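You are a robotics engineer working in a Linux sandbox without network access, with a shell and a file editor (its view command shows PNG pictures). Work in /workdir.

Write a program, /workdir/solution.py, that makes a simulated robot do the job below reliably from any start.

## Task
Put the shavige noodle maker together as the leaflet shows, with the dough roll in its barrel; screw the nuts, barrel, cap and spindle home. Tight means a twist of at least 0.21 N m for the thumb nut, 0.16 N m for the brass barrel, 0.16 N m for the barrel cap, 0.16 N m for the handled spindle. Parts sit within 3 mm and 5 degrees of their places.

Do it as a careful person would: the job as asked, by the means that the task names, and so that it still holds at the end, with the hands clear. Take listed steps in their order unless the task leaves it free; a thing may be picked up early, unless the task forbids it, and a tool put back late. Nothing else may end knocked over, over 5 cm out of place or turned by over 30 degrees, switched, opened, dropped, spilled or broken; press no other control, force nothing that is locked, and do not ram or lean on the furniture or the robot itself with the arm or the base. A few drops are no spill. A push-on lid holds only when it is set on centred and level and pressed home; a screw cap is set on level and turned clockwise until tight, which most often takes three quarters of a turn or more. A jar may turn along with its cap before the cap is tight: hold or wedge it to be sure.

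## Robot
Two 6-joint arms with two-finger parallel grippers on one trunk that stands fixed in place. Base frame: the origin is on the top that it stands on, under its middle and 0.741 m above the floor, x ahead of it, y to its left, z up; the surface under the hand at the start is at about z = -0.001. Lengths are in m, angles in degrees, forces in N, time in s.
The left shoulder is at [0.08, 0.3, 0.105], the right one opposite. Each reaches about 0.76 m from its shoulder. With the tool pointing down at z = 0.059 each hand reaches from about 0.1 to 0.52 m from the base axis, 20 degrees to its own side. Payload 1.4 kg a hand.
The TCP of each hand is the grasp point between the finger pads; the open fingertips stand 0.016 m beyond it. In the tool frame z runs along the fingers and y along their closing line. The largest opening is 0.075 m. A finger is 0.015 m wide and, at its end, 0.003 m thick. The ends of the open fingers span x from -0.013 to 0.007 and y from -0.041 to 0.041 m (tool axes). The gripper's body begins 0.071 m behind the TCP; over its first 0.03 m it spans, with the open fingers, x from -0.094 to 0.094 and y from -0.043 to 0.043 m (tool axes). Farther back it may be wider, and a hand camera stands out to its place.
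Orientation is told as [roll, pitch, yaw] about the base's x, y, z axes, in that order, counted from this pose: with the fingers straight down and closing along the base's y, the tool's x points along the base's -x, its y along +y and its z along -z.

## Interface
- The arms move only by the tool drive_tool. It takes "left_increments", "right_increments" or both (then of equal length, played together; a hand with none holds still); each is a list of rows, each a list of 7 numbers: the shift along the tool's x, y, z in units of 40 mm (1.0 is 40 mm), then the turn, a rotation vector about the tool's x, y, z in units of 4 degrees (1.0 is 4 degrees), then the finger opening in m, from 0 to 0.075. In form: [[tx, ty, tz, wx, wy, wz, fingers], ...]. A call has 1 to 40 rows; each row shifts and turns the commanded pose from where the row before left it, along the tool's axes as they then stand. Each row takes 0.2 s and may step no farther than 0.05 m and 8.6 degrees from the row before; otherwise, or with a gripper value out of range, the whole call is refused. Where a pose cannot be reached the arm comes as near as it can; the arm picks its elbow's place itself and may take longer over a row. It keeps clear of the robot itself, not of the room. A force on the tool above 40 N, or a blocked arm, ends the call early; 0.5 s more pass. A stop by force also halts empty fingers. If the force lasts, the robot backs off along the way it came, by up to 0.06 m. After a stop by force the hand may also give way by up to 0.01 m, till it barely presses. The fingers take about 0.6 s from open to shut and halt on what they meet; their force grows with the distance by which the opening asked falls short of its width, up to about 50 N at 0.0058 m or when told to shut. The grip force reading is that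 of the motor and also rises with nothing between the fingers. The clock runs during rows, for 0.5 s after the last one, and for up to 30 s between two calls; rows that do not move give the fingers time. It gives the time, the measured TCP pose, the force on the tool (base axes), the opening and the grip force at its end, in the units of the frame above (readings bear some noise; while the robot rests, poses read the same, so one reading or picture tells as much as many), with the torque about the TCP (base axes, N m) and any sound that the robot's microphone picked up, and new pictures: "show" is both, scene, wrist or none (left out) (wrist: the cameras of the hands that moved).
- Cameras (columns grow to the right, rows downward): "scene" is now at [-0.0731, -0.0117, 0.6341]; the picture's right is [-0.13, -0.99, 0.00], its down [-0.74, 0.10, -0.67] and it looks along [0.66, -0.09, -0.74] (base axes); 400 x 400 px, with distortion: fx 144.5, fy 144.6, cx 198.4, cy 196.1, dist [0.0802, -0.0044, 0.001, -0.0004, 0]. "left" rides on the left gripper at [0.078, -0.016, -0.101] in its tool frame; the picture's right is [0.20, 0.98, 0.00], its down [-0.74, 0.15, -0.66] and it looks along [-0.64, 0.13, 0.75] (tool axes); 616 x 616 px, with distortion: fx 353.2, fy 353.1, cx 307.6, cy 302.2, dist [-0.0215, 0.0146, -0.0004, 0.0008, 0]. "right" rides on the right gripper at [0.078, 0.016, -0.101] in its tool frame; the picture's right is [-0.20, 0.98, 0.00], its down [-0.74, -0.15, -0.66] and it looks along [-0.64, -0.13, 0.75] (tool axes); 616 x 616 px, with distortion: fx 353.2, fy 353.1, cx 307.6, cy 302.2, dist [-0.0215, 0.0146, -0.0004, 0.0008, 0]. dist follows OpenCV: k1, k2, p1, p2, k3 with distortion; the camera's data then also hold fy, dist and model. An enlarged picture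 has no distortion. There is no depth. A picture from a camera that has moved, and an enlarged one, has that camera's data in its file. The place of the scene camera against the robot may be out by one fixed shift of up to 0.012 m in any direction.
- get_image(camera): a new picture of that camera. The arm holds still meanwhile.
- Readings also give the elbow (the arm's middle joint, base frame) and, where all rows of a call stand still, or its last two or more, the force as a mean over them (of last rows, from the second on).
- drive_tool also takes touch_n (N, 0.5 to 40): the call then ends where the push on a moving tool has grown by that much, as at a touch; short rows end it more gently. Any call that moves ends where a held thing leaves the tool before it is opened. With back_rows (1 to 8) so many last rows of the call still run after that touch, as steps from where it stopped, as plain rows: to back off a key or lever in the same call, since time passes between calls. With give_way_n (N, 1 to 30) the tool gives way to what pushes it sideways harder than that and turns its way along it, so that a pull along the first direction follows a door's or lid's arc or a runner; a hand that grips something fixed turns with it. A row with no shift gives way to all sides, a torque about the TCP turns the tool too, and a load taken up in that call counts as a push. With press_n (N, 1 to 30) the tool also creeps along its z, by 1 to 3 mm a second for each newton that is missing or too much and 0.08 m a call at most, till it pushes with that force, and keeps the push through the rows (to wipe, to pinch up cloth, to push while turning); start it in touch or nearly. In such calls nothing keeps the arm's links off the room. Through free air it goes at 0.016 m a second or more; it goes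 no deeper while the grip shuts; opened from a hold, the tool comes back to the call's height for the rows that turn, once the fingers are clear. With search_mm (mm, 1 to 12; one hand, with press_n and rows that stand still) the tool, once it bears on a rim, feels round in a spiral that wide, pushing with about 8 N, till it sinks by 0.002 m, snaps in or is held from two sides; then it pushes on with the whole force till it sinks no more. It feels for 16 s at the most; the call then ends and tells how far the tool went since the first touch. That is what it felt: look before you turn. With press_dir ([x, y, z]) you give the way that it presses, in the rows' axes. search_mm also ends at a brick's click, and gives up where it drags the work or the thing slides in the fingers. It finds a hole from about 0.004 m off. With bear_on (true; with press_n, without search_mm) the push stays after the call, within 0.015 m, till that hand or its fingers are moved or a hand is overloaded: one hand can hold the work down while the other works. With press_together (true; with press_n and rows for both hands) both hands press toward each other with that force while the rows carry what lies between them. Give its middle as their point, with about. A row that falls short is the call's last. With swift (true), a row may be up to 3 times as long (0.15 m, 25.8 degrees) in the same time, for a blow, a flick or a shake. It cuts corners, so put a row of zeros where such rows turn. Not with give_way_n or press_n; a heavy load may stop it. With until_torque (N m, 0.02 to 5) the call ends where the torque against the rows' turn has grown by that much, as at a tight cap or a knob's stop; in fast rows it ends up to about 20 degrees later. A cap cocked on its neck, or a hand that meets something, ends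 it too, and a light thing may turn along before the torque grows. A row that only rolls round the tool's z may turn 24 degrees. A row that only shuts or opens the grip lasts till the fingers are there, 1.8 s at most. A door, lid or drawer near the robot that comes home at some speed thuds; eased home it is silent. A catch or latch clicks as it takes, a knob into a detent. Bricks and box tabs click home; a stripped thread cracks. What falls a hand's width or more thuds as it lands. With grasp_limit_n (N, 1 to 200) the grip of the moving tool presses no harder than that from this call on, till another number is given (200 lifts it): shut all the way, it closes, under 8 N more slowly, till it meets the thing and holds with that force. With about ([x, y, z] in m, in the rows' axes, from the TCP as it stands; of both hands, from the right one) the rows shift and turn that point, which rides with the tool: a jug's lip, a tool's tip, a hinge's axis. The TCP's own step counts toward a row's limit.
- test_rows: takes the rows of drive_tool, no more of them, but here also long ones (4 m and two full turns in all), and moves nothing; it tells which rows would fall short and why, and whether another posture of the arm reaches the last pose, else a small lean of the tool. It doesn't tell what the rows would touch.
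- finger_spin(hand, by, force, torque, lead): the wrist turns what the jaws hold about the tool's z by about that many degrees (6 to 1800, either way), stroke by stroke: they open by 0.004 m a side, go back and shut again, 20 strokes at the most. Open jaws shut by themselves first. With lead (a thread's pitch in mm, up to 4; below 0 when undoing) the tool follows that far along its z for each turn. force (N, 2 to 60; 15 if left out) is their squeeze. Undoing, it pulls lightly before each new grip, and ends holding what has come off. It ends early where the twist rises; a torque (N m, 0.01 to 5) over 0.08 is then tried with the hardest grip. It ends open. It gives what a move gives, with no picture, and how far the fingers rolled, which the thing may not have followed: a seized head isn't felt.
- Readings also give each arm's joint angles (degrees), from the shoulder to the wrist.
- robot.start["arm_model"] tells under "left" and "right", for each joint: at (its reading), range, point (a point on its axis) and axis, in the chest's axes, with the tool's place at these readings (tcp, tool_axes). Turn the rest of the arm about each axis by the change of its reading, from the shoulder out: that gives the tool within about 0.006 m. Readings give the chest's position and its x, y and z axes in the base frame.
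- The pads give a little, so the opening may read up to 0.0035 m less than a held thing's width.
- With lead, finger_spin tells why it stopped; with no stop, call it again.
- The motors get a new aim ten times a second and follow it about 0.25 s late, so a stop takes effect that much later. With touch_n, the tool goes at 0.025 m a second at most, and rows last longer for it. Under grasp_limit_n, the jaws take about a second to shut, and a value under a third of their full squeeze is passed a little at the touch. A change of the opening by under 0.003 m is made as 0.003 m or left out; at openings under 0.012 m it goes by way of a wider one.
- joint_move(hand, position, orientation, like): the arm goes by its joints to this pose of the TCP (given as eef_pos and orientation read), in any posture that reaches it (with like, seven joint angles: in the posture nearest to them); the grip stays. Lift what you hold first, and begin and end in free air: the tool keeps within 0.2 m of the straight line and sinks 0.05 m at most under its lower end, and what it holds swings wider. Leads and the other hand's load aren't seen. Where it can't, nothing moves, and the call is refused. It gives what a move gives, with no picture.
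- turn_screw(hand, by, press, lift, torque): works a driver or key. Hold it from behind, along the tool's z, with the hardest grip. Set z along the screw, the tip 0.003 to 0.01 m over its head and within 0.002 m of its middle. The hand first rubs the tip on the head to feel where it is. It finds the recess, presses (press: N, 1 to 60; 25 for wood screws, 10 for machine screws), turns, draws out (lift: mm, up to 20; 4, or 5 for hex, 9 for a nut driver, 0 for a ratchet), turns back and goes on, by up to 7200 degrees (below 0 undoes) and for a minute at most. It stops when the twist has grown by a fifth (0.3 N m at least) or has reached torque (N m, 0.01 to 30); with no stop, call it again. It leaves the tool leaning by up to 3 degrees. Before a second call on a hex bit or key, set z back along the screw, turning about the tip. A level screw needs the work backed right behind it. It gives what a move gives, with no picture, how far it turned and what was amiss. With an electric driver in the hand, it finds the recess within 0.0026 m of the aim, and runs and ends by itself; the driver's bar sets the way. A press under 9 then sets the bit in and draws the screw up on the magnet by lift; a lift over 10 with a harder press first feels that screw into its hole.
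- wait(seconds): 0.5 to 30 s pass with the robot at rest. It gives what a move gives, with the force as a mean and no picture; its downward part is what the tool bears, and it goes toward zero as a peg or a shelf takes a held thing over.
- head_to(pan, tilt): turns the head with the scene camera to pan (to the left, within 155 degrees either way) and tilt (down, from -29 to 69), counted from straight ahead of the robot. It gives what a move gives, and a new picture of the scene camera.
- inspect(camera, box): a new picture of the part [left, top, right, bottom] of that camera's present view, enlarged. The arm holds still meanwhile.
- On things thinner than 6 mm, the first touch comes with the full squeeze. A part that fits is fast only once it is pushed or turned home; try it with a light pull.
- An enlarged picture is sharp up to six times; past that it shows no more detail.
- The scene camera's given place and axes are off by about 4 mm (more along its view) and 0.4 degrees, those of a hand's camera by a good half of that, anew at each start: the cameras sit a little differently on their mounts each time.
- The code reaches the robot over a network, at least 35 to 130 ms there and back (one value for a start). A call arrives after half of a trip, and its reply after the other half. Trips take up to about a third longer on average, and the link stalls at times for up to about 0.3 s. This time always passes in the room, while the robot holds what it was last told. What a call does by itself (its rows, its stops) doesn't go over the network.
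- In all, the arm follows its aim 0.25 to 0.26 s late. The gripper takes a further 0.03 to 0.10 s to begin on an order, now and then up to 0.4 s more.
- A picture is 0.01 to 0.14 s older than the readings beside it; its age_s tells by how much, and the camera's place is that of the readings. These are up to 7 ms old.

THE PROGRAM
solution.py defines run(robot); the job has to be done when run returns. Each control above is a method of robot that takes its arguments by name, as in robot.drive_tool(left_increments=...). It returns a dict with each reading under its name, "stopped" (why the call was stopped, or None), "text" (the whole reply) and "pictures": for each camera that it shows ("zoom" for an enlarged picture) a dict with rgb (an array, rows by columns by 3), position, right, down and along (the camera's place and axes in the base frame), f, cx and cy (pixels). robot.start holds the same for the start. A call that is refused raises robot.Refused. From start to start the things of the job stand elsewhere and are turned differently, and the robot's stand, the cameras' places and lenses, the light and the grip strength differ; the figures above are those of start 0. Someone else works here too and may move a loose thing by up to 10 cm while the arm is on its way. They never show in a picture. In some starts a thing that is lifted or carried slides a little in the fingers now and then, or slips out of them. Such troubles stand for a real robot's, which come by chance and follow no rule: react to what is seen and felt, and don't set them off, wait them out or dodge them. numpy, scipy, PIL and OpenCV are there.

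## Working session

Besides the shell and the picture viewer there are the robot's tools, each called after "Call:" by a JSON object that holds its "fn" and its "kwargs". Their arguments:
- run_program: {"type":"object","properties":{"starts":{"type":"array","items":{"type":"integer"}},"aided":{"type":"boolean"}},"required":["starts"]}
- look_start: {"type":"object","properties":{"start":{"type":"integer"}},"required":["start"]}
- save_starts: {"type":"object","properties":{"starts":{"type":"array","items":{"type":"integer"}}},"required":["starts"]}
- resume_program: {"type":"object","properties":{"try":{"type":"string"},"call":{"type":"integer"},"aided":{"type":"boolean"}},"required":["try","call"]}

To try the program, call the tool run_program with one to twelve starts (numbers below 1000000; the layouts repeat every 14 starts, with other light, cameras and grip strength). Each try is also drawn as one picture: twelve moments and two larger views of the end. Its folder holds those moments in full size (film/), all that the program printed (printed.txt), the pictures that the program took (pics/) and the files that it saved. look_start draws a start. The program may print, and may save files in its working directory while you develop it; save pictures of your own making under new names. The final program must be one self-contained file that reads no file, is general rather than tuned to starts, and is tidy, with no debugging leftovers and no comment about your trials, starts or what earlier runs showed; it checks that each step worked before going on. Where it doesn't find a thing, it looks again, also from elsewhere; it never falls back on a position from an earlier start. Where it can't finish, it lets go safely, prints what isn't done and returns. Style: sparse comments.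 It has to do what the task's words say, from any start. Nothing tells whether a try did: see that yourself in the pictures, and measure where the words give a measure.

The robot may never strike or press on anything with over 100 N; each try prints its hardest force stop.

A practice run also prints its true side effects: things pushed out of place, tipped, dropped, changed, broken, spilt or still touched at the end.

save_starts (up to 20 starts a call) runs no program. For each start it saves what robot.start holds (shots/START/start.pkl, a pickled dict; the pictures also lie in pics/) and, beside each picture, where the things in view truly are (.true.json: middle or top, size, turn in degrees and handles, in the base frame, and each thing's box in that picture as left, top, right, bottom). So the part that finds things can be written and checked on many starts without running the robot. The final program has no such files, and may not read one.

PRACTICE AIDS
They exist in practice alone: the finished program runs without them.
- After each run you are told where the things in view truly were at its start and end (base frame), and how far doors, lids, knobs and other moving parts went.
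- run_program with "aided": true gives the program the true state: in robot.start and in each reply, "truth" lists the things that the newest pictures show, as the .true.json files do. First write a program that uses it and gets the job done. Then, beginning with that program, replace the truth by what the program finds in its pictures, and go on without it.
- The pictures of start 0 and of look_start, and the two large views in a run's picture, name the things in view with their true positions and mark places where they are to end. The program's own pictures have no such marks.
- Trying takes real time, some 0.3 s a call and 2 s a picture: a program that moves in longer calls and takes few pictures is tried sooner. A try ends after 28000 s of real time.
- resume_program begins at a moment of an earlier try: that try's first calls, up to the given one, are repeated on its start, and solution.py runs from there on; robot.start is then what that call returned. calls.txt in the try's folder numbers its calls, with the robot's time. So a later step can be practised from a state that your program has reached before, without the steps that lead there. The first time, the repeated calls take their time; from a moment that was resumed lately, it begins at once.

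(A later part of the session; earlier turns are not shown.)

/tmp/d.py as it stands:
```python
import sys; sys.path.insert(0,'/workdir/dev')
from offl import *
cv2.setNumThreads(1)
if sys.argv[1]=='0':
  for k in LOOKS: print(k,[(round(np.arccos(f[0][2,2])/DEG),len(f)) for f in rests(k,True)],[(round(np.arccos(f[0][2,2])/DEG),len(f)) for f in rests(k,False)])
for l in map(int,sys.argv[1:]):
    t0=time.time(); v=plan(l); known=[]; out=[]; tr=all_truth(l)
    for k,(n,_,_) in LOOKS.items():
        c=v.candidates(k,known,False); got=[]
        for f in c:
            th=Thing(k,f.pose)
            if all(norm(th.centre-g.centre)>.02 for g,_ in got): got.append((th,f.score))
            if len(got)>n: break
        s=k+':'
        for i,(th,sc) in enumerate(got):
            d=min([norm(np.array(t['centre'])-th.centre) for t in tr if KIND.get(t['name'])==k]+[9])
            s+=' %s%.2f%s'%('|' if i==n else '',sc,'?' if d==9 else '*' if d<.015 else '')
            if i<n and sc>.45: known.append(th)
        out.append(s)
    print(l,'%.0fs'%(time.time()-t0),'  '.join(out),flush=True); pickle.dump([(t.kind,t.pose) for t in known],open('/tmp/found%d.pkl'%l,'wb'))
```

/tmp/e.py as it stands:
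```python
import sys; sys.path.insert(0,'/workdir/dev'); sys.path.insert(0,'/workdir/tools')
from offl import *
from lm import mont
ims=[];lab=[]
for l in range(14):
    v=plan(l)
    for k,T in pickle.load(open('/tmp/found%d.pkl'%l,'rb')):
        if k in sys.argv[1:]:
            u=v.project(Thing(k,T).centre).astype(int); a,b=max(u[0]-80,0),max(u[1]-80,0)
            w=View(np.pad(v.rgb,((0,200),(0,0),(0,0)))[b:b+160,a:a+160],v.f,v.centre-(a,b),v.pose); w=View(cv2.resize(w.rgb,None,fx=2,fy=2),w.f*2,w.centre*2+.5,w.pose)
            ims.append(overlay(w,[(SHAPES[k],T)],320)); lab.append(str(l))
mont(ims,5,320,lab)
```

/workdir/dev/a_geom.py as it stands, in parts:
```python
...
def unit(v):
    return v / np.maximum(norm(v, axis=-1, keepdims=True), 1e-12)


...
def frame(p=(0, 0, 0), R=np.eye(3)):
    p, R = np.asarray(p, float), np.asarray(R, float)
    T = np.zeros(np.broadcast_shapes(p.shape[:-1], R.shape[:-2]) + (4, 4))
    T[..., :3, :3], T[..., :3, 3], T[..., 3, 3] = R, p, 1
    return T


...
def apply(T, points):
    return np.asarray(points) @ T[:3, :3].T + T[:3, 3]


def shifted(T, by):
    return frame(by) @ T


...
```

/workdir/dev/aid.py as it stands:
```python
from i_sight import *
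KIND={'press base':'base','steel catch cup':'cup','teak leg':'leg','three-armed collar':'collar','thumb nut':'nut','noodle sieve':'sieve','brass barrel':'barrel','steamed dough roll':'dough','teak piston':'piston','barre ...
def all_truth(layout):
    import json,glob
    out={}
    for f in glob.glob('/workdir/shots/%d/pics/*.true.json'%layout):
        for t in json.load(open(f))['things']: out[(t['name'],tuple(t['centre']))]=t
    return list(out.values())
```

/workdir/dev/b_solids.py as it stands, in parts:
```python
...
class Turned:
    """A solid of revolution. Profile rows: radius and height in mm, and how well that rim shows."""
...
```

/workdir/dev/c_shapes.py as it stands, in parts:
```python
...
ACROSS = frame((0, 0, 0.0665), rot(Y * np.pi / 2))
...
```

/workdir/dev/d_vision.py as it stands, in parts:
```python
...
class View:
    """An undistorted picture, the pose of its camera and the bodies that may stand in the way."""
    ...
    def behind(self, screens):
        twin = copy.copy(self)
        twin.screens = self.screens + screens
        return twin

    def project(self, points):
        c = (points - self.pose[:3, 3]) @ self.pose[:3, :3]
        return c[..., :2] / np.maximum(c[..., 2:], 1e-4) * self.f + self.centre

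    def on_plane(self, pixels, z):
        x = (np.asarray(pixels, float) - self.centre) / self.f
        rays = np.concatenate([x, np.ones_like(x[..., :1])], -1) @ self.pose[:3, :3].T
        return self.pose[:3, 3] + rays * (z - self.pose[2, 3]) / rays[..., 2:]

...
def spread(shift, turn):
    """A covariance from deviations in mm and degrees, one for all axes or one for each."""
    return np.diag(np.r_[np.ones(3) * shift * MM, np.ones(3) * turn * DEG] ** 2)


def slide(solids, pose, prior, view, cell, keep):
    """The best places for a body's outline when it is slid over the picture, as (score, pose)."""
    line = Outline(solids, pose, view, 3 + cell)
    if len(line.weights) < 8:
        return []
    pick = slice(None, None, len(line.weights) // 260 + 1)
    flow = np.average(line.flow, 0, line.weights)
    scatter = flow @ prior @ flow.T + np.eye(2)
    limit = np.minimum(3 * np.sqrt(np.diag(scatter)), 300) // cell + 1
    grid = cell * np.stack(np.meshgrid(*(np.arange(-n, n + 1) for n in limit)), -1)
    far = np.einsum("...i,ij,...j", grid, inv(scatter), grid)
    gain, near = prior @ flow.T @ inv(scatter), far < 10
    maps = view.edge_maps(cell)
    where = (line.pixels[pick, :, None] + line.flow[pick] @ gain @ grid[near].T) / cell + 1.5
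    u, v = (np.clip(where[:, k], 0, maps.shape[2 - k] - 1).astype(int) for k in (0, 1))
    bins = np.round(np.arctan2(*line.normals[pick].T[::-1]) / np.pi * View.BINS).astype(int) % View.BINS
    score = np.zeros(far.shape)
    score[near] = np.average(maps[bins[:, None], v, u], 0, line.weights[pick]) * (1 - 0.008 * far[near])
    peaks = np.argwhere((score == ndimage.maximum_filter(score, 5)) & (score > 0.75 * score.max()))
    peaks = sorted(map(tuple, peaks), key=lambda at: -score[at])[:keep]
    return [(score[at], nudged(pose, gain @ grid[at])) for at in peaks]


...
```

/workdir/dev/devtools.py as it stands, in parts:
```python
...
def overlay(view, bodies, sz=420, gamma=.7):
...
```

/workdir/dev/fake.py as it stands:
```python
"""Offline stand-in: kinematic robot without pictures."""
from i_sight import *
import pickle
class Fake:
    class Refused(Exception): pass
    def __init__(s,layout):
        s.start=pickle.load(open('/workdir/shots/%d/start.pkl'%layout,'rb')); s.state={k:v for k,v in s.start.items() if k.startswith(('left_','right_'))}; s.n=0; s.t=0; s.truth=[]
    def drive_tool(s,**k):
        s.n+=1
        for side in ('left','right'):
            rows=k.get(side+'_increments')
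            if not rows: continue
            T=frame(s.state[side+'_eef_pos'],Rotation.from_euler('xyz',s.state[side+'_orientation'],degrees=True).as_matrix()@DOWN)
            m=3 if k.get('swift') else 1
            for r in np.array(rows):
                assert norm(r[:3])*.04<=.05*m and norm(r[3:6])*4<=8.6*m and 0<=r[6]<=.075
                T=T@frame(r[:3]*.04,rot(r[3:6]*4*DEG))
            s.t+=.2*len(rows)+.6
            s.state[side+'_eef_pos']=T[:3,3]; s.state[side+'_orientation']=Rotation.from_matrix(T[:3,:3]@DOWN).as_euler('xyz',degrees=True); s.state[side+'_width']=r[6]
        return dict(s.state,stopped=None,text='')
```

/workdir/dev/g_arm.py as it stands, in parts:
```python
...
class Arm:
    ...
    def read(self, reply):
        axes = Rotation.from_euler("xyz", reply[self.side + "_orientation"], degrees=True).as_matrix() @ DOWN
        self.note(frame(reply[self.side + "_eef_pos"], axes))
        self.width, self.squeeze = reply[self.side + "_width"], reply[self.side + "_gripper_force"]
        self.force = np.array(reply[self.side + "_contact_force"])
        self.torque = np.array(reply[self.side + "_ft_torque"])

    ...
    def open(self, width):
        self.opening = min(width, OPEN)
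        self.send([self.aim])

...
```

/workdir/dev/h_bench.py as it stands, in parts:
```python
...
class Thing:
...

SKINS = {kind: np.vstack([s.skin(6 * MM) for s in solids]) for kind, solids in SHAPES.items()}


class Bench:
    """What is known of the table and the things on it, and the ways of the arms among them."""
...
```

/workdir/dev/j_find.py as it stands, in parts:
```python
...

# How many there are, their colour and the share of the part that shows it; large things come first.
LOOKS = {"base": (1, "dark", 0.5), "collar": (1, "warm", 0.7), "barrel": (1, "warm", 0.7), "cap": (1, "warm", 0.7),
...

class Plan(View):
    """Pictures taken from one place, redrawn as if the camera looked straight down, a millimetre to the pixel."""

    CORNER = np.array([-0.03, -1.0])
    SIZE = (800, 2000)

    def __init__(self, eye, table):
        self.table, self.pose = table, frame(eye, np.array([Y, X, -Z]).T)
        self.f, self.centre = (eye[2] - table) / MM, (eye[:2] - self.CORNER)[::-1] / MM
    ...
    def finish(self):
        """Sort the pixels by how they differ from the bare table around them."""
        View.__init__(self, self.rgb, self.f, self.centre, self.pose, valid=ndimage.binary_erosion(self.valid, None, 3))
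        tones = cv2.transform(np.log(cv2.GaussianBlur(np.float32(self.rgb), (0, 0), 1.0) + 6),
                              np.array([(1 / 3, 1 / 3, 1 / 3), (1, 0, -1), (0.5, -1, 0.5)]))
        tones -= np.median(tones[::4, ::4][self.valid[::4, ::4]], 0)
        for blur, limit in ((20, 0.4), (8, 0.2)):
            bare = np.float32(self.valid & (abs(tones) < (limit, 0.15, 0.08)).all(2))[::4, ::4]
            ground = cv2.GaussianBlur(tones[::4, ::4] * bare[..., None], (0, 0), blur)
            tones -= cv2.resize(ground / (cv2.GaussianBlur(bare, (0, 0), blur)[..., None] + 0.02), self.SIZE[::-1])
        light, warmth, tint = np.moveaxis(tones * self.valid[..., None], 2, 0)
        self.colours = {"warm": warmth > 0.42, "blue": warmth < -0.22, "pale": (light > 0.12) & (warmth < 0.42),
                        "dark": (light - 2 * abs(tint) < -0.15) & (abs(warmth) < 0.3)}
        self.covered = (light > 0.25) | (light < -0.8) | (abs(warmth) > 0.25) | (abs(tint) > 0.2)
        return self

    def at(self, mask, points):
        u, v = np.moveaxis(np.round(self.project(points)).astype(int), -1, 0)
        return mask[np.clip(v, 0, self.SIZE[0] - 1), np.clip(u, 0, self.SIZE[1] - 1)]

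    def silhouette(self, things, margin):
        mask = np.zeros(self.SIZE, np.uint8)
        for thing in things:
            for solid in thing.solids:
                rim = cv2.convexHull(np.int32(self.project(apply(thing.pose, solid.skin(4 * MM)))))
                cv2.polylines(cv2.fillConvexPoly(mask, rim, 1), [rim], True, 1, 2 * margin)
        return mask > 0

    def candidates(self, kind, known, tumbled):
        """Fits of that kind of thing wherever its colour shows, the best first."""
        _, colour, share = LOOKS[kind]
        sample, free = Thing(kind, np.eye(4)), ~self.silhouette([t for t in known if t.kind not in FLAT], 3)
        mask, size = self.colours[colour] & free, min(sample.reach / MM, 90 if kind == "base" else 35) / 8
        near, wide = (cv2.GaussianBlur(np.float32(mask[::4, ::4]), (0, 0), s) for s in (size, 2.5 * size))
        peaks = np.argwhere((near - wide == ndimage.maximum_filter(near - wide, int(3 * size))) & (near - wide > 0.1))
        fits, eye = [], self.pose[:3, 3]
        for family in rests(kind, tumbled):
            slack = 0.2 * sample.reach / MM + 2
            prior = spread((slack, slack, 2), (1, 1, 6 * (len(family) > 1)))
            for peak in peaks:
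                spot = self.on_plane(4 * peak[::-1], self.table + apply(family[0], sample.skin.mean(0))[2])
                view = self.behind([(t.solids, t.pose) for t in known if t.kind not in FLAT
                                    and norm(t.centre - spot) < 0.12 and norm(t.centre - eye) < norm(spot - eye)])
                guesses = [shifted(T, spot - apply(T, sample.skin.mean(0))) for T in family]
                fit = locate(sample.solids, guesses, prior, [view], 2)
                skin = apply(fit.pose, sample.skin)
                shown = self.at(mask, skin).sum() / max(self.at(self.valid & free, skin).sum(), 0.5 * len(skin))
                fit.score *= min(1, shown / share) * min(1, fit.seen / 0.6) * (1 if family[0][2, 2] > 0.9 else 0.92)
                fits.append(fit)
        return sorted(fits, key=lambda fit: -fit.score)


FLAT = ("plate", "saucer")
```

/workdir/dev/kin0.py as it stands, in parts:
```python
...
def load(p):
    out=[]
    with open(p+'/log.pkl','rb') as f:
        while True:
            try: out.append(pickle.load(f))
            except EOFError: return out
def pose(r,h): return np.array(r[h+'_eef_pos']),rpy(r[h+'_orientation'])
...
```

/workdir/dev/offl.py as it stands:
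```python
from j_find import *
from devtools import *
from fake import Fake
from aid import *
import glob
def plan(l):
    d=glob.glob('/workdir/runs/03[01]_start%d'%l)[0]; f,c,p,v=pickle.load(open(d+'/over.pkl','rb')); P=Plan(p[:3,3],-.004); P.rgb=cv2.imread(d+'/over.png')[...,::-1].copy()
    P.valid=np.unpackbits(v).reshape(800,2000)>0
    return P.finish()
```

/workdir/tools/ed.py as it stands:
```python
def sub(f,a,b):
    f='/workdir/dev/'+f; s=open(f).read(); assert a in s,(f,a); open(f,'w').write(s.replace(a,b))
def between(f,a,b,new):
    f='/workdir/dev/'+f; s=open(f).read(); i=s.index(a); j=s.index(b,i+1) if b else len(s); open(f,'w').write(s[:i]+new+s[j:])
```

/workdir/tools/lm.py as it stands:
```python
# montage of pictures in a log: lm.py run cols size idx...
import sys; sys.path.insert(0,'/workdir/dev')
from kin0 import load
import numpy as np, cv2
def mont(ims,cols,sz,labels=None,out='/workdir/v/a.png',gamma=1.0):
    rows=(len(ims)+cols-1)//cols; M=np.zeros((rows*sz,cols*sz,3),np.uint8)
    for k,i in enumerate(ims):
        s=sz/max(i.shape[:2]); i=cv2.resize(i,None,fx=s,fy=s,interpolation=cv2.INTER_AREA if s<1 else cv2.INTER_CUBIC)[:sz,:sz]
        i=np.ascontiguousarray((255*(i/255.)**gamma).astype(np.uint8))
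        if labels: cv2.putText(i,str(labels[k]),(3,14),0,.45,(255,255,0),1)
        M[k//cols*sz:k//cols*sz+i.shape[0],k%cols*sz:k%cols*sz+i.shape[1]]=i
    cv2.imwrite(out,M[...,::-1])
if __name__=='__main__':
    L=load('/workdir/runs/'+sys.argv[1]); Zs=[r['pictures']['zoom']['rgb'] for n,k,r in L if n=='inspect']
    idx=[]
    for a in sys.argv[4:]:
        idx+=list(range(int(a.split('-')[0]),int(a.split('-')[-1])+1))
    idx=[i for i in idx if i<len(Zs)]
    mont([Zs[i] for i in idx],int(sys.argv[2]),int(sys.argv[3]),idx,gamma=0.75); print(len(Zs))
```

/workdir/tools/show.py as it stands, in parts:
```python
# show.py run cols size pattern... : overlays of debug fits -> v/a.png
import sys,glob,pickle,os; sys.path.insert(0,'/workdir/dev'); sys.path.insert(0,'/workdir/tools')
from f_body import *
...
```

View /workdir/v/a.png

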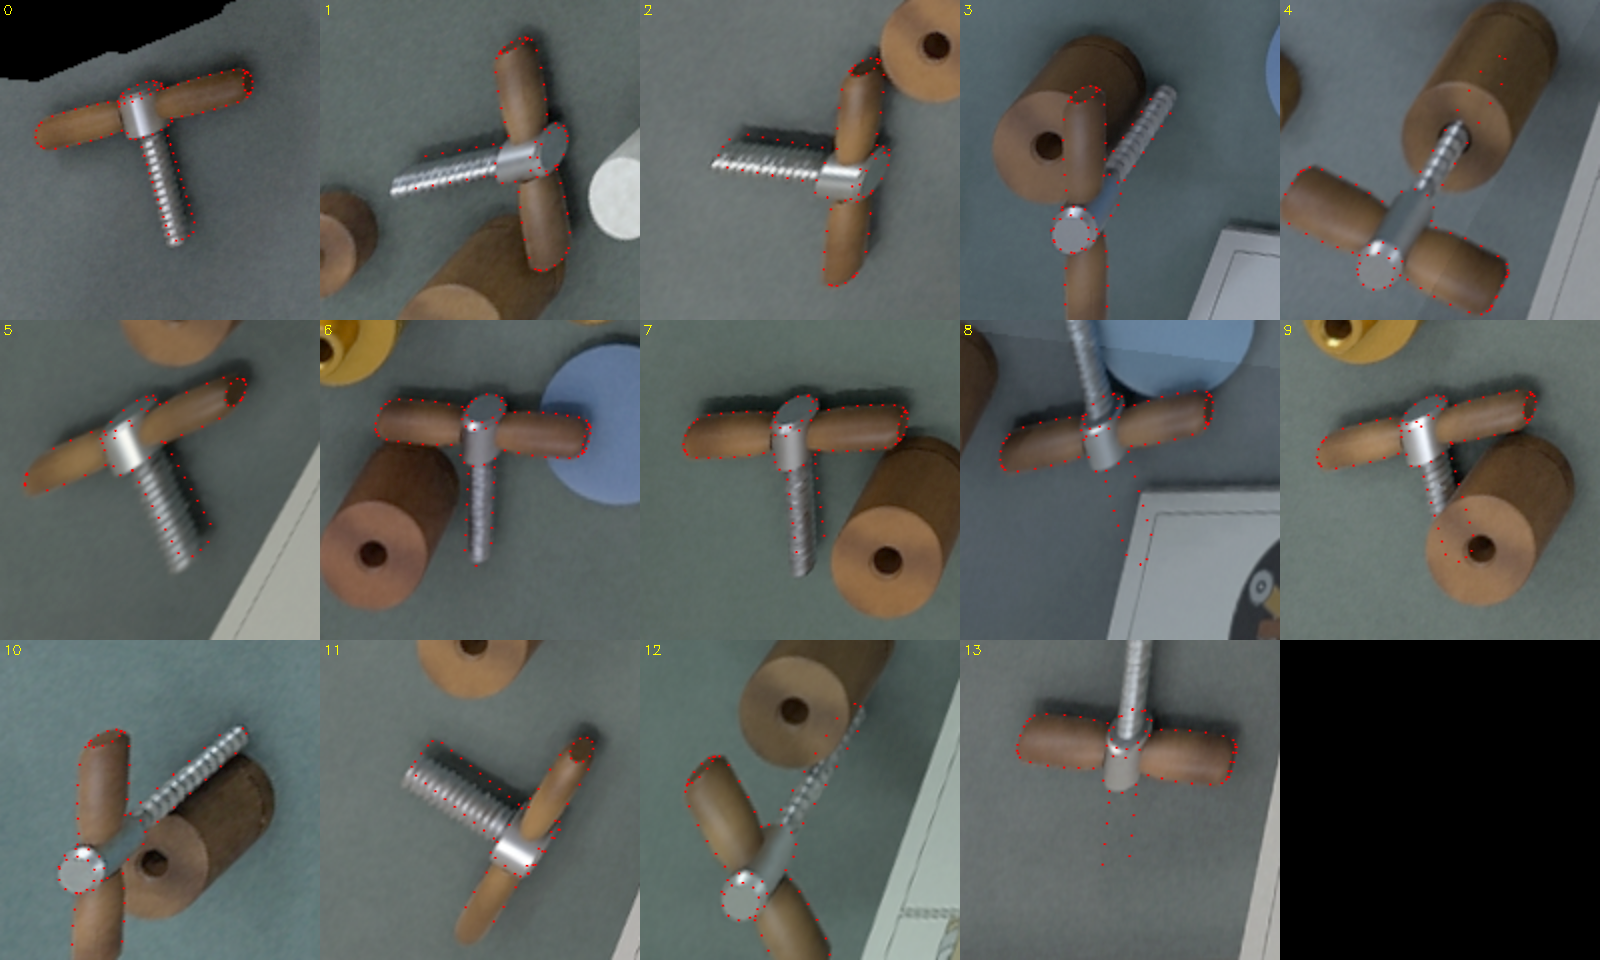

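```bash
cd /workdir && python - <<'E'
import sys; sys.path.insert(0,'tools')
from ed import *
between('j_find.py','# How many','class Plan','''# How many there are, their colour and the share of the thing that shows it; they are sought in this order.
LOOKS = {"base": (1, "dark", 0.5), "saucer": (1, "blue", 0.3), "collar": (1, "warm", 0.7), "barrel": (1, "warm", 0.7),
         "cap": (1, "warm", 0.7), "holder": (1, "warm", 0.7), "spindle": (1, "warm", 0.4), "piston": (1, "warm", 0.6),
         "leg": (3, "warm", 0.6), "cup": (1, "pale", 0.3), "sieve": (1, "pale", 0.3), "dough": (1, "pale", 0.5),
         "nut": (3, "pale", 0.2)}
# The tilts, other than upright, at which a part can lie on the table.
TILTS = {"cup": (90, 180), "leg": (90,), "collar": (180,), "nut": (47, 90, 180), "sieve": (90, 180),
         "barrel": (94, 180), "dough": (90,), "piston": (90, 142, 180), "cap": (90, 136, 180), "spindle": (90, 180)}
FLAT = ("plate", "saucer")


def resting(kind, tilt, yaw):
    R = rot(Z * yaw * DEG) @ rot(Y * tilt * DEG) @ rot(Z * 90 * DEG * (kind == "spindle"))
    return frame(-Z * (SKINS[kind] @ R[2]).min(), R)


''')
between('j_find.py','    def silhouette',None,'''    def silhouette(self, things, margin):
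        mask = np.zeros(self.SIZE, np.uint8)
        for thing in things:
            for hull in HULLS[thing.kind]:
                rim = cv2.convexHull(np.int32(self.project(apply(thing.pose, hull)) + 0.5))
                cv2.polylines(cv2.fillConvexPoly(mask, rim, 1), [rim], True, 1, 2 * margin)
        return mask > 0

    def candidates(self, kind, known, tumbled):
        """Fits of that kind of thing wherever its colour shows, the best first."""
        count, colour, share = LOOKS[kind]
        sample, eye = Thing(kind, np.eye(4)), self.pose[:3, 3]
        free = self.valid & ~self.silhouette([t for t in known if t.kind not in FLAT + ("base",)], 2)
        mask, showing = self.colours[colour] & free, (self.covered | self.colours["pale"]) & free
        stray = showing & ~self.silhouette(known, 3)

        def likeness(pose):
            skin = apply(pose, sample.skin)
            own, other = (self.at(m, skin).sum() / max(self.at(free, skin).sum(), len(skin) / 2) for m in (mask, showing))
            return min(1, own / share) * (other if colour == "warm" else 1) * (1 if pose[2, 2] > 0.9 else 0.93)

        size = min(sample.reach / MM, 90 if kind == "base" else 35) / 8
        near, wide = (cv2.GaussianBlur(np.float32(mask[::4, ::4]), (0, 0), s) for s in (size, 2.5 * size))
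        peaks = np.argwhere((near - wide == ndimage.maximum_filter(near - wide, int(3 * size))) & (near - wide > 0.1))
        slack, middle, starts = 0.2 * sample.reach / MM + 2, sample.skin.mean(0), []
        for tilt in (0,) + TILTS.get(kind, ())[:9 if tumbled else kind in ("barrel", "spindle")]:
            yaws = range(0, 360, 15) if tilt % 180 else range(0, PERIODS.get(kind, 1), 8)
            prior = spread((slack, slack, 2), (1, 1, 6 * (len(yaws) > 1)))
            for peak in peaks:
                spot = self.on_plane(4 * peak[::-1], self.table + apply(resting(kind, tilt, 0), middle)[2])
                view = self.behind([(t.solids, t.pose) for t in known if t.kind not in FLAT
                                    and norm(unit(t.centre - eye) - unit(spot - eye)) * norm(spot - eye) < t.reach + 0.05])
                for rest in (resting(kind, tilt, yaw) for yaw in yaws):
                    guess = shifted(rest, spot - apply(rest, middle))
                    if likeness(guess) > 0.25:
                        starts += [(score * likeness(start), guess, prior, [view], start)
                                   for score, start in slide(sample.solids, guess, prior, view, 2, 2)]
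        fits = []
        for _, guess, prior, views, start in sorted(starts, key=lambda s: -s[0])[:8 + 3 * count]:
            fit = Fit(sample.solids, guess, prior, views, (3, 2, 1.4, 0.8), start)
            rim = self.silhouette([Thing(kind, fit.pose)], 4) & ~self.silhouette([Thing(kind, fit.pose)], 2)
            fit.score *= likeness(fit.pose) * min(1, fit.seen / 0.6) * min(1, 1.2 - stray[rim].sum() / (rim.sum() + 1))
            fits.append(fit)
        return sorted(fits, key=lambda fit: -fit.score)
''')
sub('h_bench.py','''for kind, solids in SHAPES.items()}
''','''for kind, solids in SHAPES.items()}
HULLS = {kind: [p[ConvexHull(p).vertices] for p in (s.skin(3 * MM) for s in solids)] for kind, solids in SHAPES.items()}
PERIODS = {"base": 120, "collar": 120, "spindle": 180}
''')
E
sed -i '/^if sys.argv/,+1d' /tmp/d.py
export OMP_NUM_THREADS=1 OPENBLAS_NUM_THREADS=1; python /tmp/d.py 0 1 2 3 4 5 6 > /tmp/o1 & python /tmp/d.py 7 8 9 10 11 12 13 > /tmp/o2; wait; cat /tmp/o1 /tmp/o2
```

```text
0 14s base: 0.79?  saucer: 0.80?  collar: 0.80 |0.10  barrel: 0.71* |0.23  cap: 0.83* |0.28  holder: 0.87? |0.12?  spindle: 0.14 |0.12  piston: 0.81* |0.49  leg: 0.84* 0.81* 0.81* |0.16  cup: 0.80* |0.48  sieve: 0.86* |0.53  dough: 0.82* |0.38  nut: 0.93* 0.93* 0.89* |0.37
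1 11s base: 0.65?  saucer: 0.80?  collar: 0.79*  barrel: 0.78*  cap: 0.75* |0.20  holder: 0.79? |0.17?  spindle: 0.48* |0.29  piston: 0.76* |0.49  leg: 0.82* 0.79* 0.72* |0.22  cup: 0.80* |0.49  sieve: 0.48 |0.42  dough: 0.77* |0.43  nut: 0.94* 0.94* 0.94* |0.50
2 12s base: 0.82?  saucer: 0.91? |0.16?  collar: 0.20 |0.14  barrel: 0.81* |0.28  cap: 0.85* |0.34  holder: 0.89? |0.27?  spindle: 0.45* |0.20  piston: 0.84* |0.53  leg: 0.90* 0.80* 0.75* |0.39  cup: 0.86* |0.44  sieve: 0.83* |0.54  dough: 0.87* |0.45  nut: 0.96* 0.94* 0.94* |0.34
3 12s base: 0.81?  saucer: 0.80?  collar: 0.84*  barrel: 0.72* |0.25  cap: 0.82* |0.29  holder: 0.69? |0.15?  spindle: 0.13 |0.09  piston: 0.88* |0.57  leg: 0.88* 0.88* 0.86* |0.15  cup: 0.81* |0.50  sieve: 0.85* |0.43  dough: 0.81 |0.39  nut: 0.95* 0.93* 0.92* |0.36
4 11s base: 0.80?  saucer: 0.74?  collar: 0.82*  barrel: 0.57* |0.24  cap: 0.79* |0.20  holder: 0.71? |0.17?  spindle: 0.61* |0.19  piston: 0.74* |0.54  leg: 0.82* 0.79* 0.79* |0.20  cup: 0.66* |0.41  sieve: 0.87* |0.53  dough: 0.67* |0.44  nut: 0.92* 0.91* 0.91* |0.33
5 12s base: 0.66?  saucer: 0.89?  collar: 0.79 |0.05  barrel: 0.73* |0.21  cap: 0.78* |0.28  holder: 0.85? |0.18?  spindle: 0.12 |0.10  piston: 0.77* |0.50  leg: 0.87* 0.87* 0.84* |0.24  cup: 0.80* |0.50  sieve: 0.79* |0.63  dough: 0.82* |0.44  nut: 0.92* 0.90* 0.81* |0.32
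6 14s base: 0.82?  saucer: 0.83? |0.43?  collar: 0.81 |0.14  barrel: 0.68* |0.34  cap: 0.80* |0.23  holder: 0.85* |0.14  spindle: 0.28 |0.24  piston: 0.85* |0.56  leg: 0.82* 0.78* 0.75* |0.13  cup: 0.82* |0.42  sieve: 0.81* |0.58  dough: 0.85* |0.45  nut: 0.93* 0.93* 0.84* |0.33
7 13s base: 0.82?  saucer: 0.91?  collar: 0.83* |0.19  barrel: 0.83* |0.34  cap: 0.86* |0.26  holder: 0.85* |0.15  spindle: 0.41* |0.14  piston: 0.87? |0.49?  leg: 0.88* 0.85* 0.85* |0.16  cup: 0.82* |0.48  sieve: 0.88* |0.57  dough: 0.86* |0.46  nut: 0.94* 0.93* 0.92* |0.30
8 11s base: 0.83?  saucer: 0.44?  collar: 0.81*  barrel: 0.71* |0.26  cap: 0.82* |0.26  holder: 0.88? |0.14?  spindle: 0.43* |0.35  piston: 0.88* |0.52  leg: 0.84* 0.84* 0.79* |0.17  cup: 0.82* |0.51  sieve: 0.80? |0.61?  dough: 0.82* |0.51  nut: 0.92* 0.92* 0.92* |0.46
9 11s base: 0.80?  saucer: 0.92? |0.19?  collar: 0.79 |0.11  barrel: 0.69* |0.21  cap: 0.81* |0.24  holder: 0.80? |0.13?  spindle: 0.51* |0.46  piston: 0.82* |0.50  leg: 0.86* 0.85* 0.80* |0.14  cup: 0.81* |0.45  sieve: 0.89? |0.60?  dough: 0.91* |0.43  nut: 0.94* 0.93* 0.93* |0.40
10 13s base: 0.81?  saucer: 0.90?  collar: 0.81* |0.18  barrel: 0.86* |0.45  cap: 0.77* |0.15  holder: 0.56? |0.15?  spindle: 0.72* |0.13  piston: 0.83* |0.51  leg: 0.84* 0.82* 0.80* |0.18  cup: 0.67* |0.45  sieve: 0.85* |0.53  dough: 0.81* |0.35  nut: 0.94* 0.94* 0.93* |0.32
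11 12s base: 0.83?  saucer: 0.70?  collar: 0.82 |0.16  barrel: 0.73* |0.41  cap: 0.82* |0.25  holder: 0.89? |0.14?  spindle: 0.35 |0.27  piston: 0.65? |0.52?  leg: 0.85* 0.85* 0.79* |0.17  cup: 0.78* |0.46  sieve: 0.81* |0.56  dough: 0.83* |0.41  nut: 0.95* 0.94* 0.94* |0.41
12 12s base: 0.83?  saucer: 0.91? |0.37?  collar: 0.80  barrel: 0.78 |0.37  cap: 0.83* |0.27  holder: 0.84? |0.18?  spindle: 0.58 |0.15  piston: 0.82 |0.51  leg: 0.84 0.83 0.78* |0.18  cup: 0.75? |0.48?  sieve: 0.81* |0.71  dough: 0.87* |0.45  nut: 0.96* 0.93 0.93 |0.38
13 11s base: 0.82?  saucer: 0.77?  collar: 0.26 |0.11  barrel: 0.65* |0.22  cap: 0.83* |0.30  holder: 0.87* |0.22  spindle: 0.43* |0.31  piston: 0.83* |0.57  leg: 0.84 0.82* 0.40 |0.24  cup: 0.80* |0.45  sieve: 0.84* |0.58  dough: 0.84* |0.46  nut: 0.92* 0.92* 0.87* |0.35
```

```bash
cd /workdir && python - <<'E'
import sys; sys.path.insert(0,'tools')
from ed import *
sub('j_find.py','''                    if likeness(guess) > 0.25:
                        starts += [(score * likeness(start), guess, prior, [view], start)
                                   for score, start in slide(sample.solids, guess, prior, view, 2, 2)]
''','''                    starts += [(score * likeness(start), guess, prior, [view], start)
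                               for score, start in slide(sample.solids, guess, prior, view, 2, 3)]
''')
sub('j_find.py','(other if colour == "warm" else 1)','min(1, other / 0.85 + (colour != "warm"))')
sub('j_find.py','"blue": warmth < -0.22','"blue": warmth < -0.14')
E
python - <<'E'
s=open('/tmp/d.py').read()
s=s.replace("            if i<n and sc>.45: known.append(th)","            if i<n and sc>.4: known.append(th)\n            if i==n and sc>.53 or (l,k)==(11,'piston'): bad.append((k,th.pose))").replace("known=[];","known=[]; bad=[];").replace("open('/tmp/found%d.pkl'%l,'wb'))","open('/tmp/found%d.pkl'%l,'wb')); pickle.dump(bad,open('/tmp/bad%d.pkl'%l,'wb'))")
open('/tmp/d.py','w').write(s)
E
export OMP_NUM_THREADS=1 OPENBLAS_NUM_THREADS=1; python /tmp/d.py 0 1 2 3 4 5 6 > /tmp/o1 & python /tmp/d.py 7 8 9 10 11 12 13 > /tmp/o2; wait; cat /tmp/o1 /tmp/o2 | sed 's/base.*saucer/saucer/; s/barrel.*spindle/spindle/; s/cup.*//'; sed 's/found%d/bad%d/; s/320/240/g; s/mont(ims,5/mont(ims,7/' /tmp/e.py > /tmp/e2.py; python /tmp/e2.py sieve piston cup nut dough
```

```text
0 19s saucer: 0.80?  collar: 0.80 |0.12  spindle: 0.44 |0.14  piston: 0.81* |0.51  leg: 0.85* 0.84* 0.81* |0.15  
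1 14s saucer: 0.80? |0.07?  collar: 0.80*  spindle: 0.57* |0.35  piston: 0.78* |0.49  leg: 0.87* 0.84* 0.77* |0.25  
2 16s saucer: 0.91? |0.35?  collar: 0.83 |0.17  spindle: 0.54* |0.26  piston: 0.85* |0.56  leg: 0.92* 0.91* 0.81* |0.24  
3 16s saucer: 0.80?  collar: 0.84*  spindle: 0.15 |0.09  piston: 0.88* |0.60  leg: 0.90* 0.90* 0.88* |0.18  
4 16s saucer: 0.74? |0.12?  collar: 0.82*  spindle: 0.71* |0.20  piston: 0.79* |0.55  leg: 0.89* 0.87* 0.85* |0.24  
5 18s saucer: 0.89? |0.13?  collar: 0.79  spindle: 0.59 |0.38  piston: 0.78* |0.50  leg: 0.89* 0.88* 0.88* |0.28  
6 21s saucer: 0.83? |0.43?  collar: 0.81 |0.17  spindle: 0.31 |0.26  piston: 0.86* |0.57  leg: 0.85* 0.83* 0.81* |0.14  
7 18s saucer: 0.91? |0.05?  collar: 0.83* |0.23  spindle: 0.48* |0.15  piston: 0.87? |0.51?  leg: 0.91* 0.91* 0.89* |0.19  
8 15s saucer: 0.44? |0.10?  collar: 0.81*  spindle: 0.58* |0.48  piston: 0.88* |0.54  leg: 0.89* 0.89* 0.87* |0.20  
9 15s saucer: 0.92? |0.39?  collar: 0.80 |0.13  spindle: 0.60* |0.54  piston: 0.84* |0.53  leg: 0.89* 0.87* 0.86* |0.16  
10 16s saucer: 0.90?  collar: 0.81* |0.21  spindle: 0.79* |0.14  piston: 0.84* |0.54  leg: 0.89* 0.88* 0.86* |0.22  
11 17s saucer: 0.70? |0.43?  collar: 0.82  spindle: 0.58* |0.41  piston: 0.66? |0.53?  leg: 0.91* 0.88* 0.87* |0.20  
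12 18s saucer: 0.91? |0.39?  collar: 0.80  spindle: 0.68 |0.17  piston: 0.84 |0.52  leg: 0.90 0.89 0.84* |0.21  
13 15s saucer: 0.77? |0.05?  collar: 0.82*  spindle: 0.50* |0.36  piston: 0.86* |0.59  leg: 0.90* 0.88* 0.88 |0.17  
```

View /workdir/v/a.png

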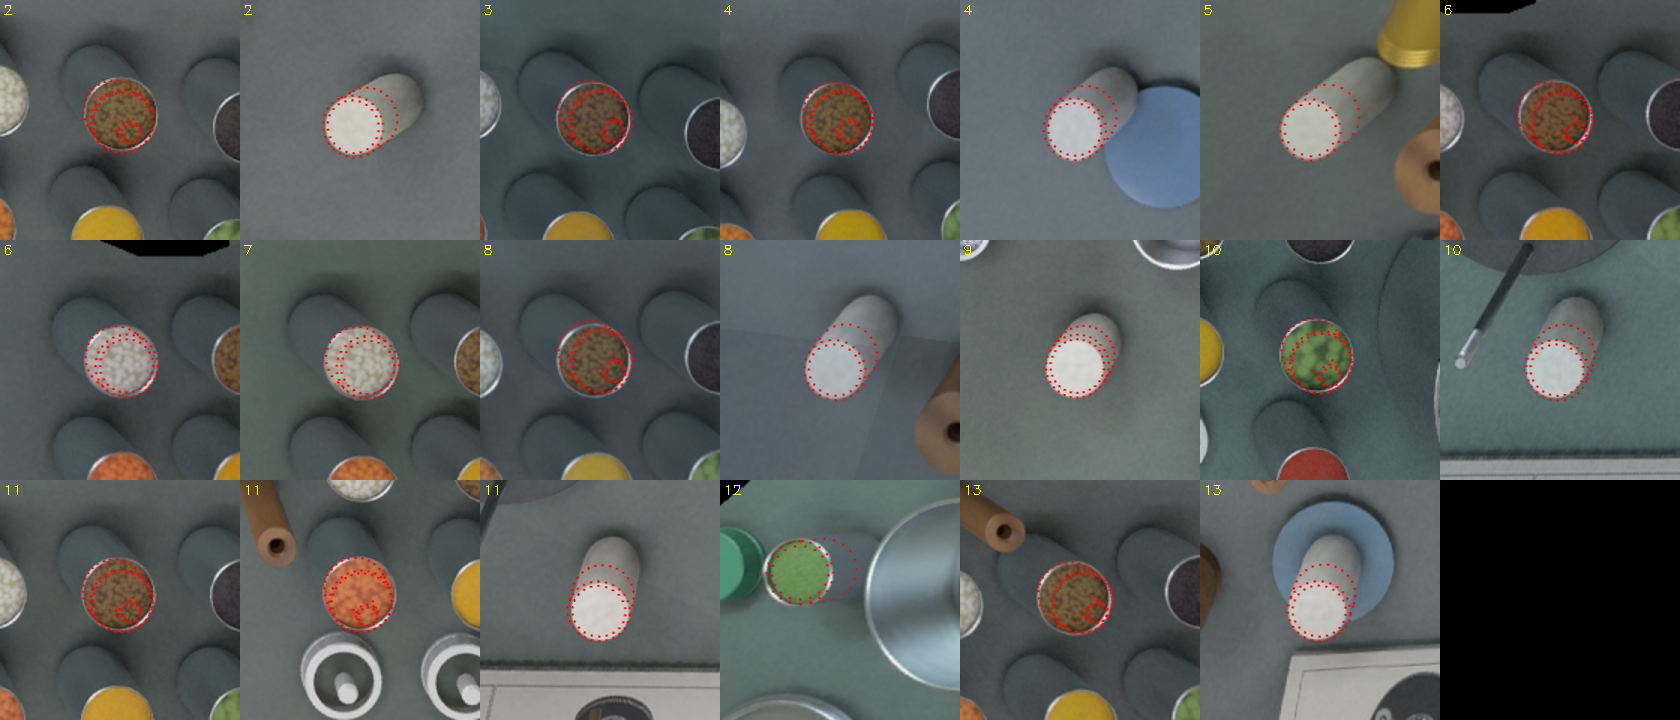

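```bash
cd /workdir && cat > /tmp/f.py <<'E'
import sys; sys.path.insert(0,'/workdir/dev'); sys.path.insert(0,'/workdir/tools')
from offl import *
from lm import mont
ims=[];lab=[]
for l in map(int,sys.argv[1:]):
    v=plan(l); known=[Thing(k,T) for k,T in pickle.load(open('/tmp/found%d.pkl'%l,'rb'))]; known=known[:[t.kind for t in known].index('holder')+1]
    f=v.candidates('spindle',known,False)[0]; k='spindle'; T=f.pose
    u=v.project(Thing(k,T).centre).astype(int); a,b=max(u[0]-80,0),max(u[1]-80,0)
    for rgb in (v.rgb,np.dstack([v.colours['warm'],v.colours['pale'],v.covered]).astype(np.uint8)*150):
        w=View(np.pad(rgb,((0,200),(0,0),(0,0)))[b:b+160,a:a+160],v.f,v.centre-(a,b),v.pose); w=View(cv2.resize(w.rgb,None,fx=2,fy=2),w.f*2,w.centre*2+.5,w.pose)
        ims.append(overlay(w,[(SHAPES[k],T)],260)); lab.append('%d %.2f'%(l,f.score))
mont(ims,6,260,lab)
E
python /tmp/f.py 0 3 5 6 7 13
```

```text
(no output)
```

View /workdir/v/a.png

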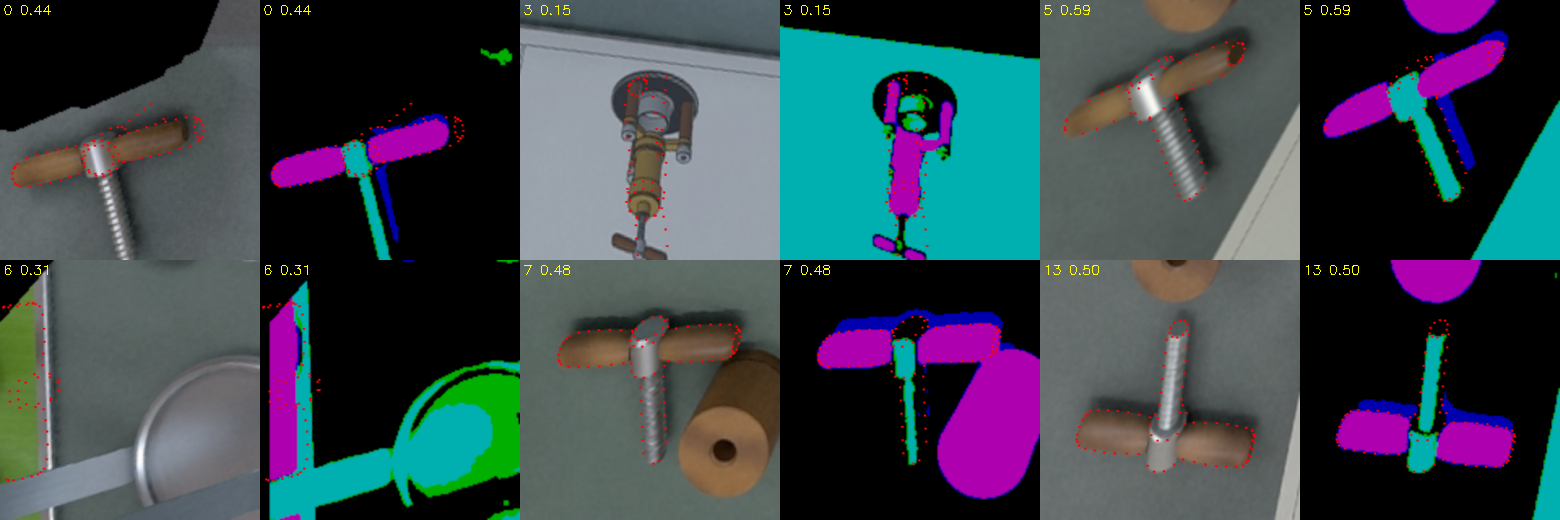

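```bash
cd /workdir && python - <<'E'
import sys; sys.path.insert(0,'tools')
from ed import *
between('c_shapes.py','    "spindle"','    "saucer"','''    "spindle": [Turned([(0, -52, 0), (5, -52, 1), (7.5, -48.75, 0), (8.3, -31, 0), (7, -10, 0), (7, 10, 0), (8.3, 31, 0),
                        (7.5, 48.75, 0), (5, 52, 1), (0, 52, 0)], ACROSS),
                Turned([(0, 0, 0), (5, 0, 1), (6, 1, 0), (6, 56.5, 0), (10, 56.5, 1), (10, 75, .5), (8, 77, .5),
                        (0, 77, 0)], flank=.7)],
''')
sub('d_vision.py','def slide(solids, pose, prior, view, cell, keep):','def slide(solids, pose, prior, view, cell, keep, favour=None):')
sub('d_vision.py','''    peaks = np.argwhere((score ==''','''    score[near] *= favour(pose, grid[near] @ gain[:3].T) if favour else 1
    peaks = np.argwhere((score ==''')
between('j_find.py','# How many','# The tilts','''# Number, colour, the share of the main body that shows it and the least score of a fit, in the order of the search.
LOOKS = {"base": (1, "dark", 0.5, 0.4), "saucer": (1, "blue", 0.3, 0.3), "collar": (1, "warm", 0.6, 0.4),
         "barrel": (1, "warm", 0.7, 0.5), "cap": (1, "warm", 0.7, 0.5), "holder": (1, "warm", 0.7, 0.45),
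         "spindle": (1, "warm", 0.65, 0.35), "leg": (3, "warm", 0.6, 0.55), "piston": (1, "warm", 0.6, 0.71),
         "cup": (1, "pale", 0.3, 0.58), "dough": (1, "pale", 0.5, 0.58), "sieve": (1, "pale", 0.3, 0.72),
         "nut": (3, "pale", 0.2, 0.65)}
''')
sub('j_find.py','count, colour, share = LOOKS[kind]','count, colour, share, _ = LOOKS[kind]')
sub('j_find.py','free = self.valid & ~self.silhouette','free = self.valid & ~self.large & ~self.silhouette')
sub('j_find.py','''        return self

''','''        solid = np.uint8(ndimage.binary_fill_holes(self.covered[::4, ::4]))
        large = cv2.morphologyEx(solid, cv2.MORPH_OPEN, np.ones((25, 25)))
        self.large = cv2.resize(cv2.dilate(large, np.ones((7, 7))) & solid, self.SIZE[::-1]) > 0
        return self

''')
between('j_find.py','        def likeness','        near, wide','''        body, skin = (p[::len(p) // 70 + 1] for p in (sample.solids[0].skin(6 * MM), sample.skin))

        def likeness(pose, shifts=np.zeros(3)):
            own, other = (self.at(m, p).sum(-1) / np.maximum(self.at(free, p).sum(-1), p.shape[-2] / 2) for m, p in
                          ((mask, apply(pose, body) + shifts[..., None, :]), (showing, apply(pose, skin) + shifts[..., None, :])))
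            return np.minimum(1, own / share) * np.minimum(1, other / 0.8 + (colour != "warm")) ** 2

        size = min(sample.reach / MM, 90 if kind == "base" else 30) / 8
''')
sub('j_find.py','(near - wide > 0.1)','(near - wide > 0.07)')
sub('j_find.py','''[(score * likeness(start), guess, prior, [view], start)
                               for score, start in slide(sample.solids, guess, prior, view, 2, 3)]''','''[(score, guess, prior, [view], start)
                               for score, start in slide(sample.solids, guess, prior, view, 2, 2, likeness)]''')
sub('j_find.py','''            fits.append(fit)
''','''            fit.score *= 1 if guess[2, 2] > 0.9 else 0.95
            fits.append(fit)
''')
sub('j_find.py','range(0, 360, 15)','range(0, 360, 12)')
E
sed -i 's/(n,_,_) in/(n,_,_,least) in/; s/sc>.4: known/sc>least: known/' /tmp/d.py
export OMP_NUM_THREADS=1 OPENBLAS_NUM_THREADS=1; python /tmp/d.py 0 1 2 3 4 5 6 > /tmp/o1 & python /tmp/d.py 7 8 9 10 11 12 13 > /tmp/o2; wait; cat /tmp/o1 /tmp/o2 | sed 's/0\././g; s/[?*]//g'
```

```text
0 51s base: .79  saucer: .80 |.06  collar: .81  barrel: .74 |.29  cap: .83 |.32  holder: .87 |.14  spindle: .65 |.61  leg: .85 .84 .82 |.15  piston: .81 |.51  cup: .80 |.49  dough: .82 |.49  sieve: .86 |.53  nut: .93 .93 .89 |.47
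1 43s base: .48  saucer: .80 |.09  collar: .80  barrel: .81 |.34  cap: .75 |.20  holder: .80 |.18  spindle: .69 |.32  leg: .87 .84 .77 |.20  piston: .78 |.49  cup: .80 |.48  dough: .77 |.43  sieve: .48 |.43  nut: .94 .94 .94 |.36
2 42s base: .70  saucer: .91 |.35  collar: .83  barrel: .84 |.35  cap: .85 |.25  holder: .91 |.15  spindle: .57 |.38  leg: .92 .91 .86 |.19  piston: .85 |.56  cup: .86 |.44  dough: .87 |.45  sieve: .83 |.40  nut: .96 .94 .94 |.49
3 39s base: .81  saucer: .80  collar: .84  barrel: .75 |.29  cap: .82 |.32  holder: .69 |.10  spindle: .48 |.20  leg: .90 .90 .88 |.24  piston: .88 |.60  cup: .81 |.50  dough: .84 |.52  sieve: .85 |.51  nut: .95 .93 .92 |.34
4 55s base: .80  saucer: .74 |.16  collar: .81  barrel: .59 |.29  cap: .79 |.14  holder: .75 |.16  spindle: .69 |.39  leg: .89 .87 .85 |.28  piston: .79 |.55  cup: .51 |.41  dough: .67 |.44  sieve: .87 |.42  nut: .92 .91 .91 |.33
5 44s base: .47  saucer: .89 |.16  collar: .78  barrel: .74  cap: .78 |.31  holder: .85 |.23  spindle: .45 |.37  leg: .89 .88 .88 |.24  piston: .78 |.50  cup: .80 |.52  dough: .81 |.66  sieve: .79 |.33  nut: .92 .90 .81 |.45
6 53s base: .82  saucer: .83 |.43  collar: .81  barrel: .70 |.45  cap: .80 |.29  holder: .87 |.11  spindle: .45 |.36  leg: .85 .83 .77 |.27  piston: .86 |.57  cup: .82 |.45  dough: .85 |.64  sieve: .81 |.58  nut: .93 .93 .84 |.43
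7 54s base: .82  saucer: .91 |.06  collar: .83  barrel: .83 |.39  cap: .86 |.30  holder: .86 |.15  spindle: .43 |.36  leg: .91 .91 .89 |.47  piston: .87 |.51  cup: .82 |.51  dough: .88 |.51  sieve: .88 |.57  nut: .94 .93 .92 |.37
8 47s base: .83  saucer: .44 |.09  collar: .81  barrel: .77 |.32  cap: .83 |.32  holder: .88 |.10  spindle: .63 |.50  leg: .89 .89 .87 |.20  piston: .88 |.54  cup: .82 |.50  dough: .82 |.52  sieve: .80 |.54  nut: .92 .92 .92 |.46
9 41s base: .80  saucer: .92 |.40  collar: .80  barrel: .73 |.25  cap: .81 |.28  holder: .82 |.14  spindle: .61 |.57  leg: .89 .87 .81 |.18  piston: .84 |.53  cup: .81 |.48  dough: .91 |.60  sieve: .89 |.54  nut: .94 .93 .93 |.41
10 38s base: .81  saucer: .90  collar: .81  barrel: .88 |.49  cap: .78 |.21  holder: .66 |.14  spindle: .78 |.50  leg: .89 .88 .86 |.23  piston: .84 |.54  cup: .63 |.48  dough: .83 |.47  sieve: .85 |.44  nut: .94 .94 .93 |.45
11 42s base: .84  saucer: .70 |.43  collar: .82  barrel: .77 |.44  cap: .83 |.31  holder: .91 |.15  spindle: .58 |.38  leg: .91 .88 .87 |.19  piston: .66 |.55  cup: .78 |.46  dough: .85 |.62  sieve: .81 |.53  nut: .95 .94 .94 |.38
12 51s base: .83  saucer: .91 |.33  collar: .80  barrel: .80 |.44  cap: .84 |.31  holder: .86 |.16  spindle: .74 |.35  leg: .90 .89 .84 |.16  piston: .84 |.52  cup: .75 |.53  dough: .87 |.58  sieve: .81 |.71  nut: .96 .93 .93 |.42
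13 47s base: .82  saucer: .77 |.05  collar: .82  barrel: .69  cap: .84 |.30  holder: .90 |.09  spindle: .51 |.35  leg: .90 .88 .88 |.19  piston: .86 |.59  cup: .80 |.45  dough: .83 |.53  sieve: .84 |.50  nut: .92 .92 .87 |.44
```

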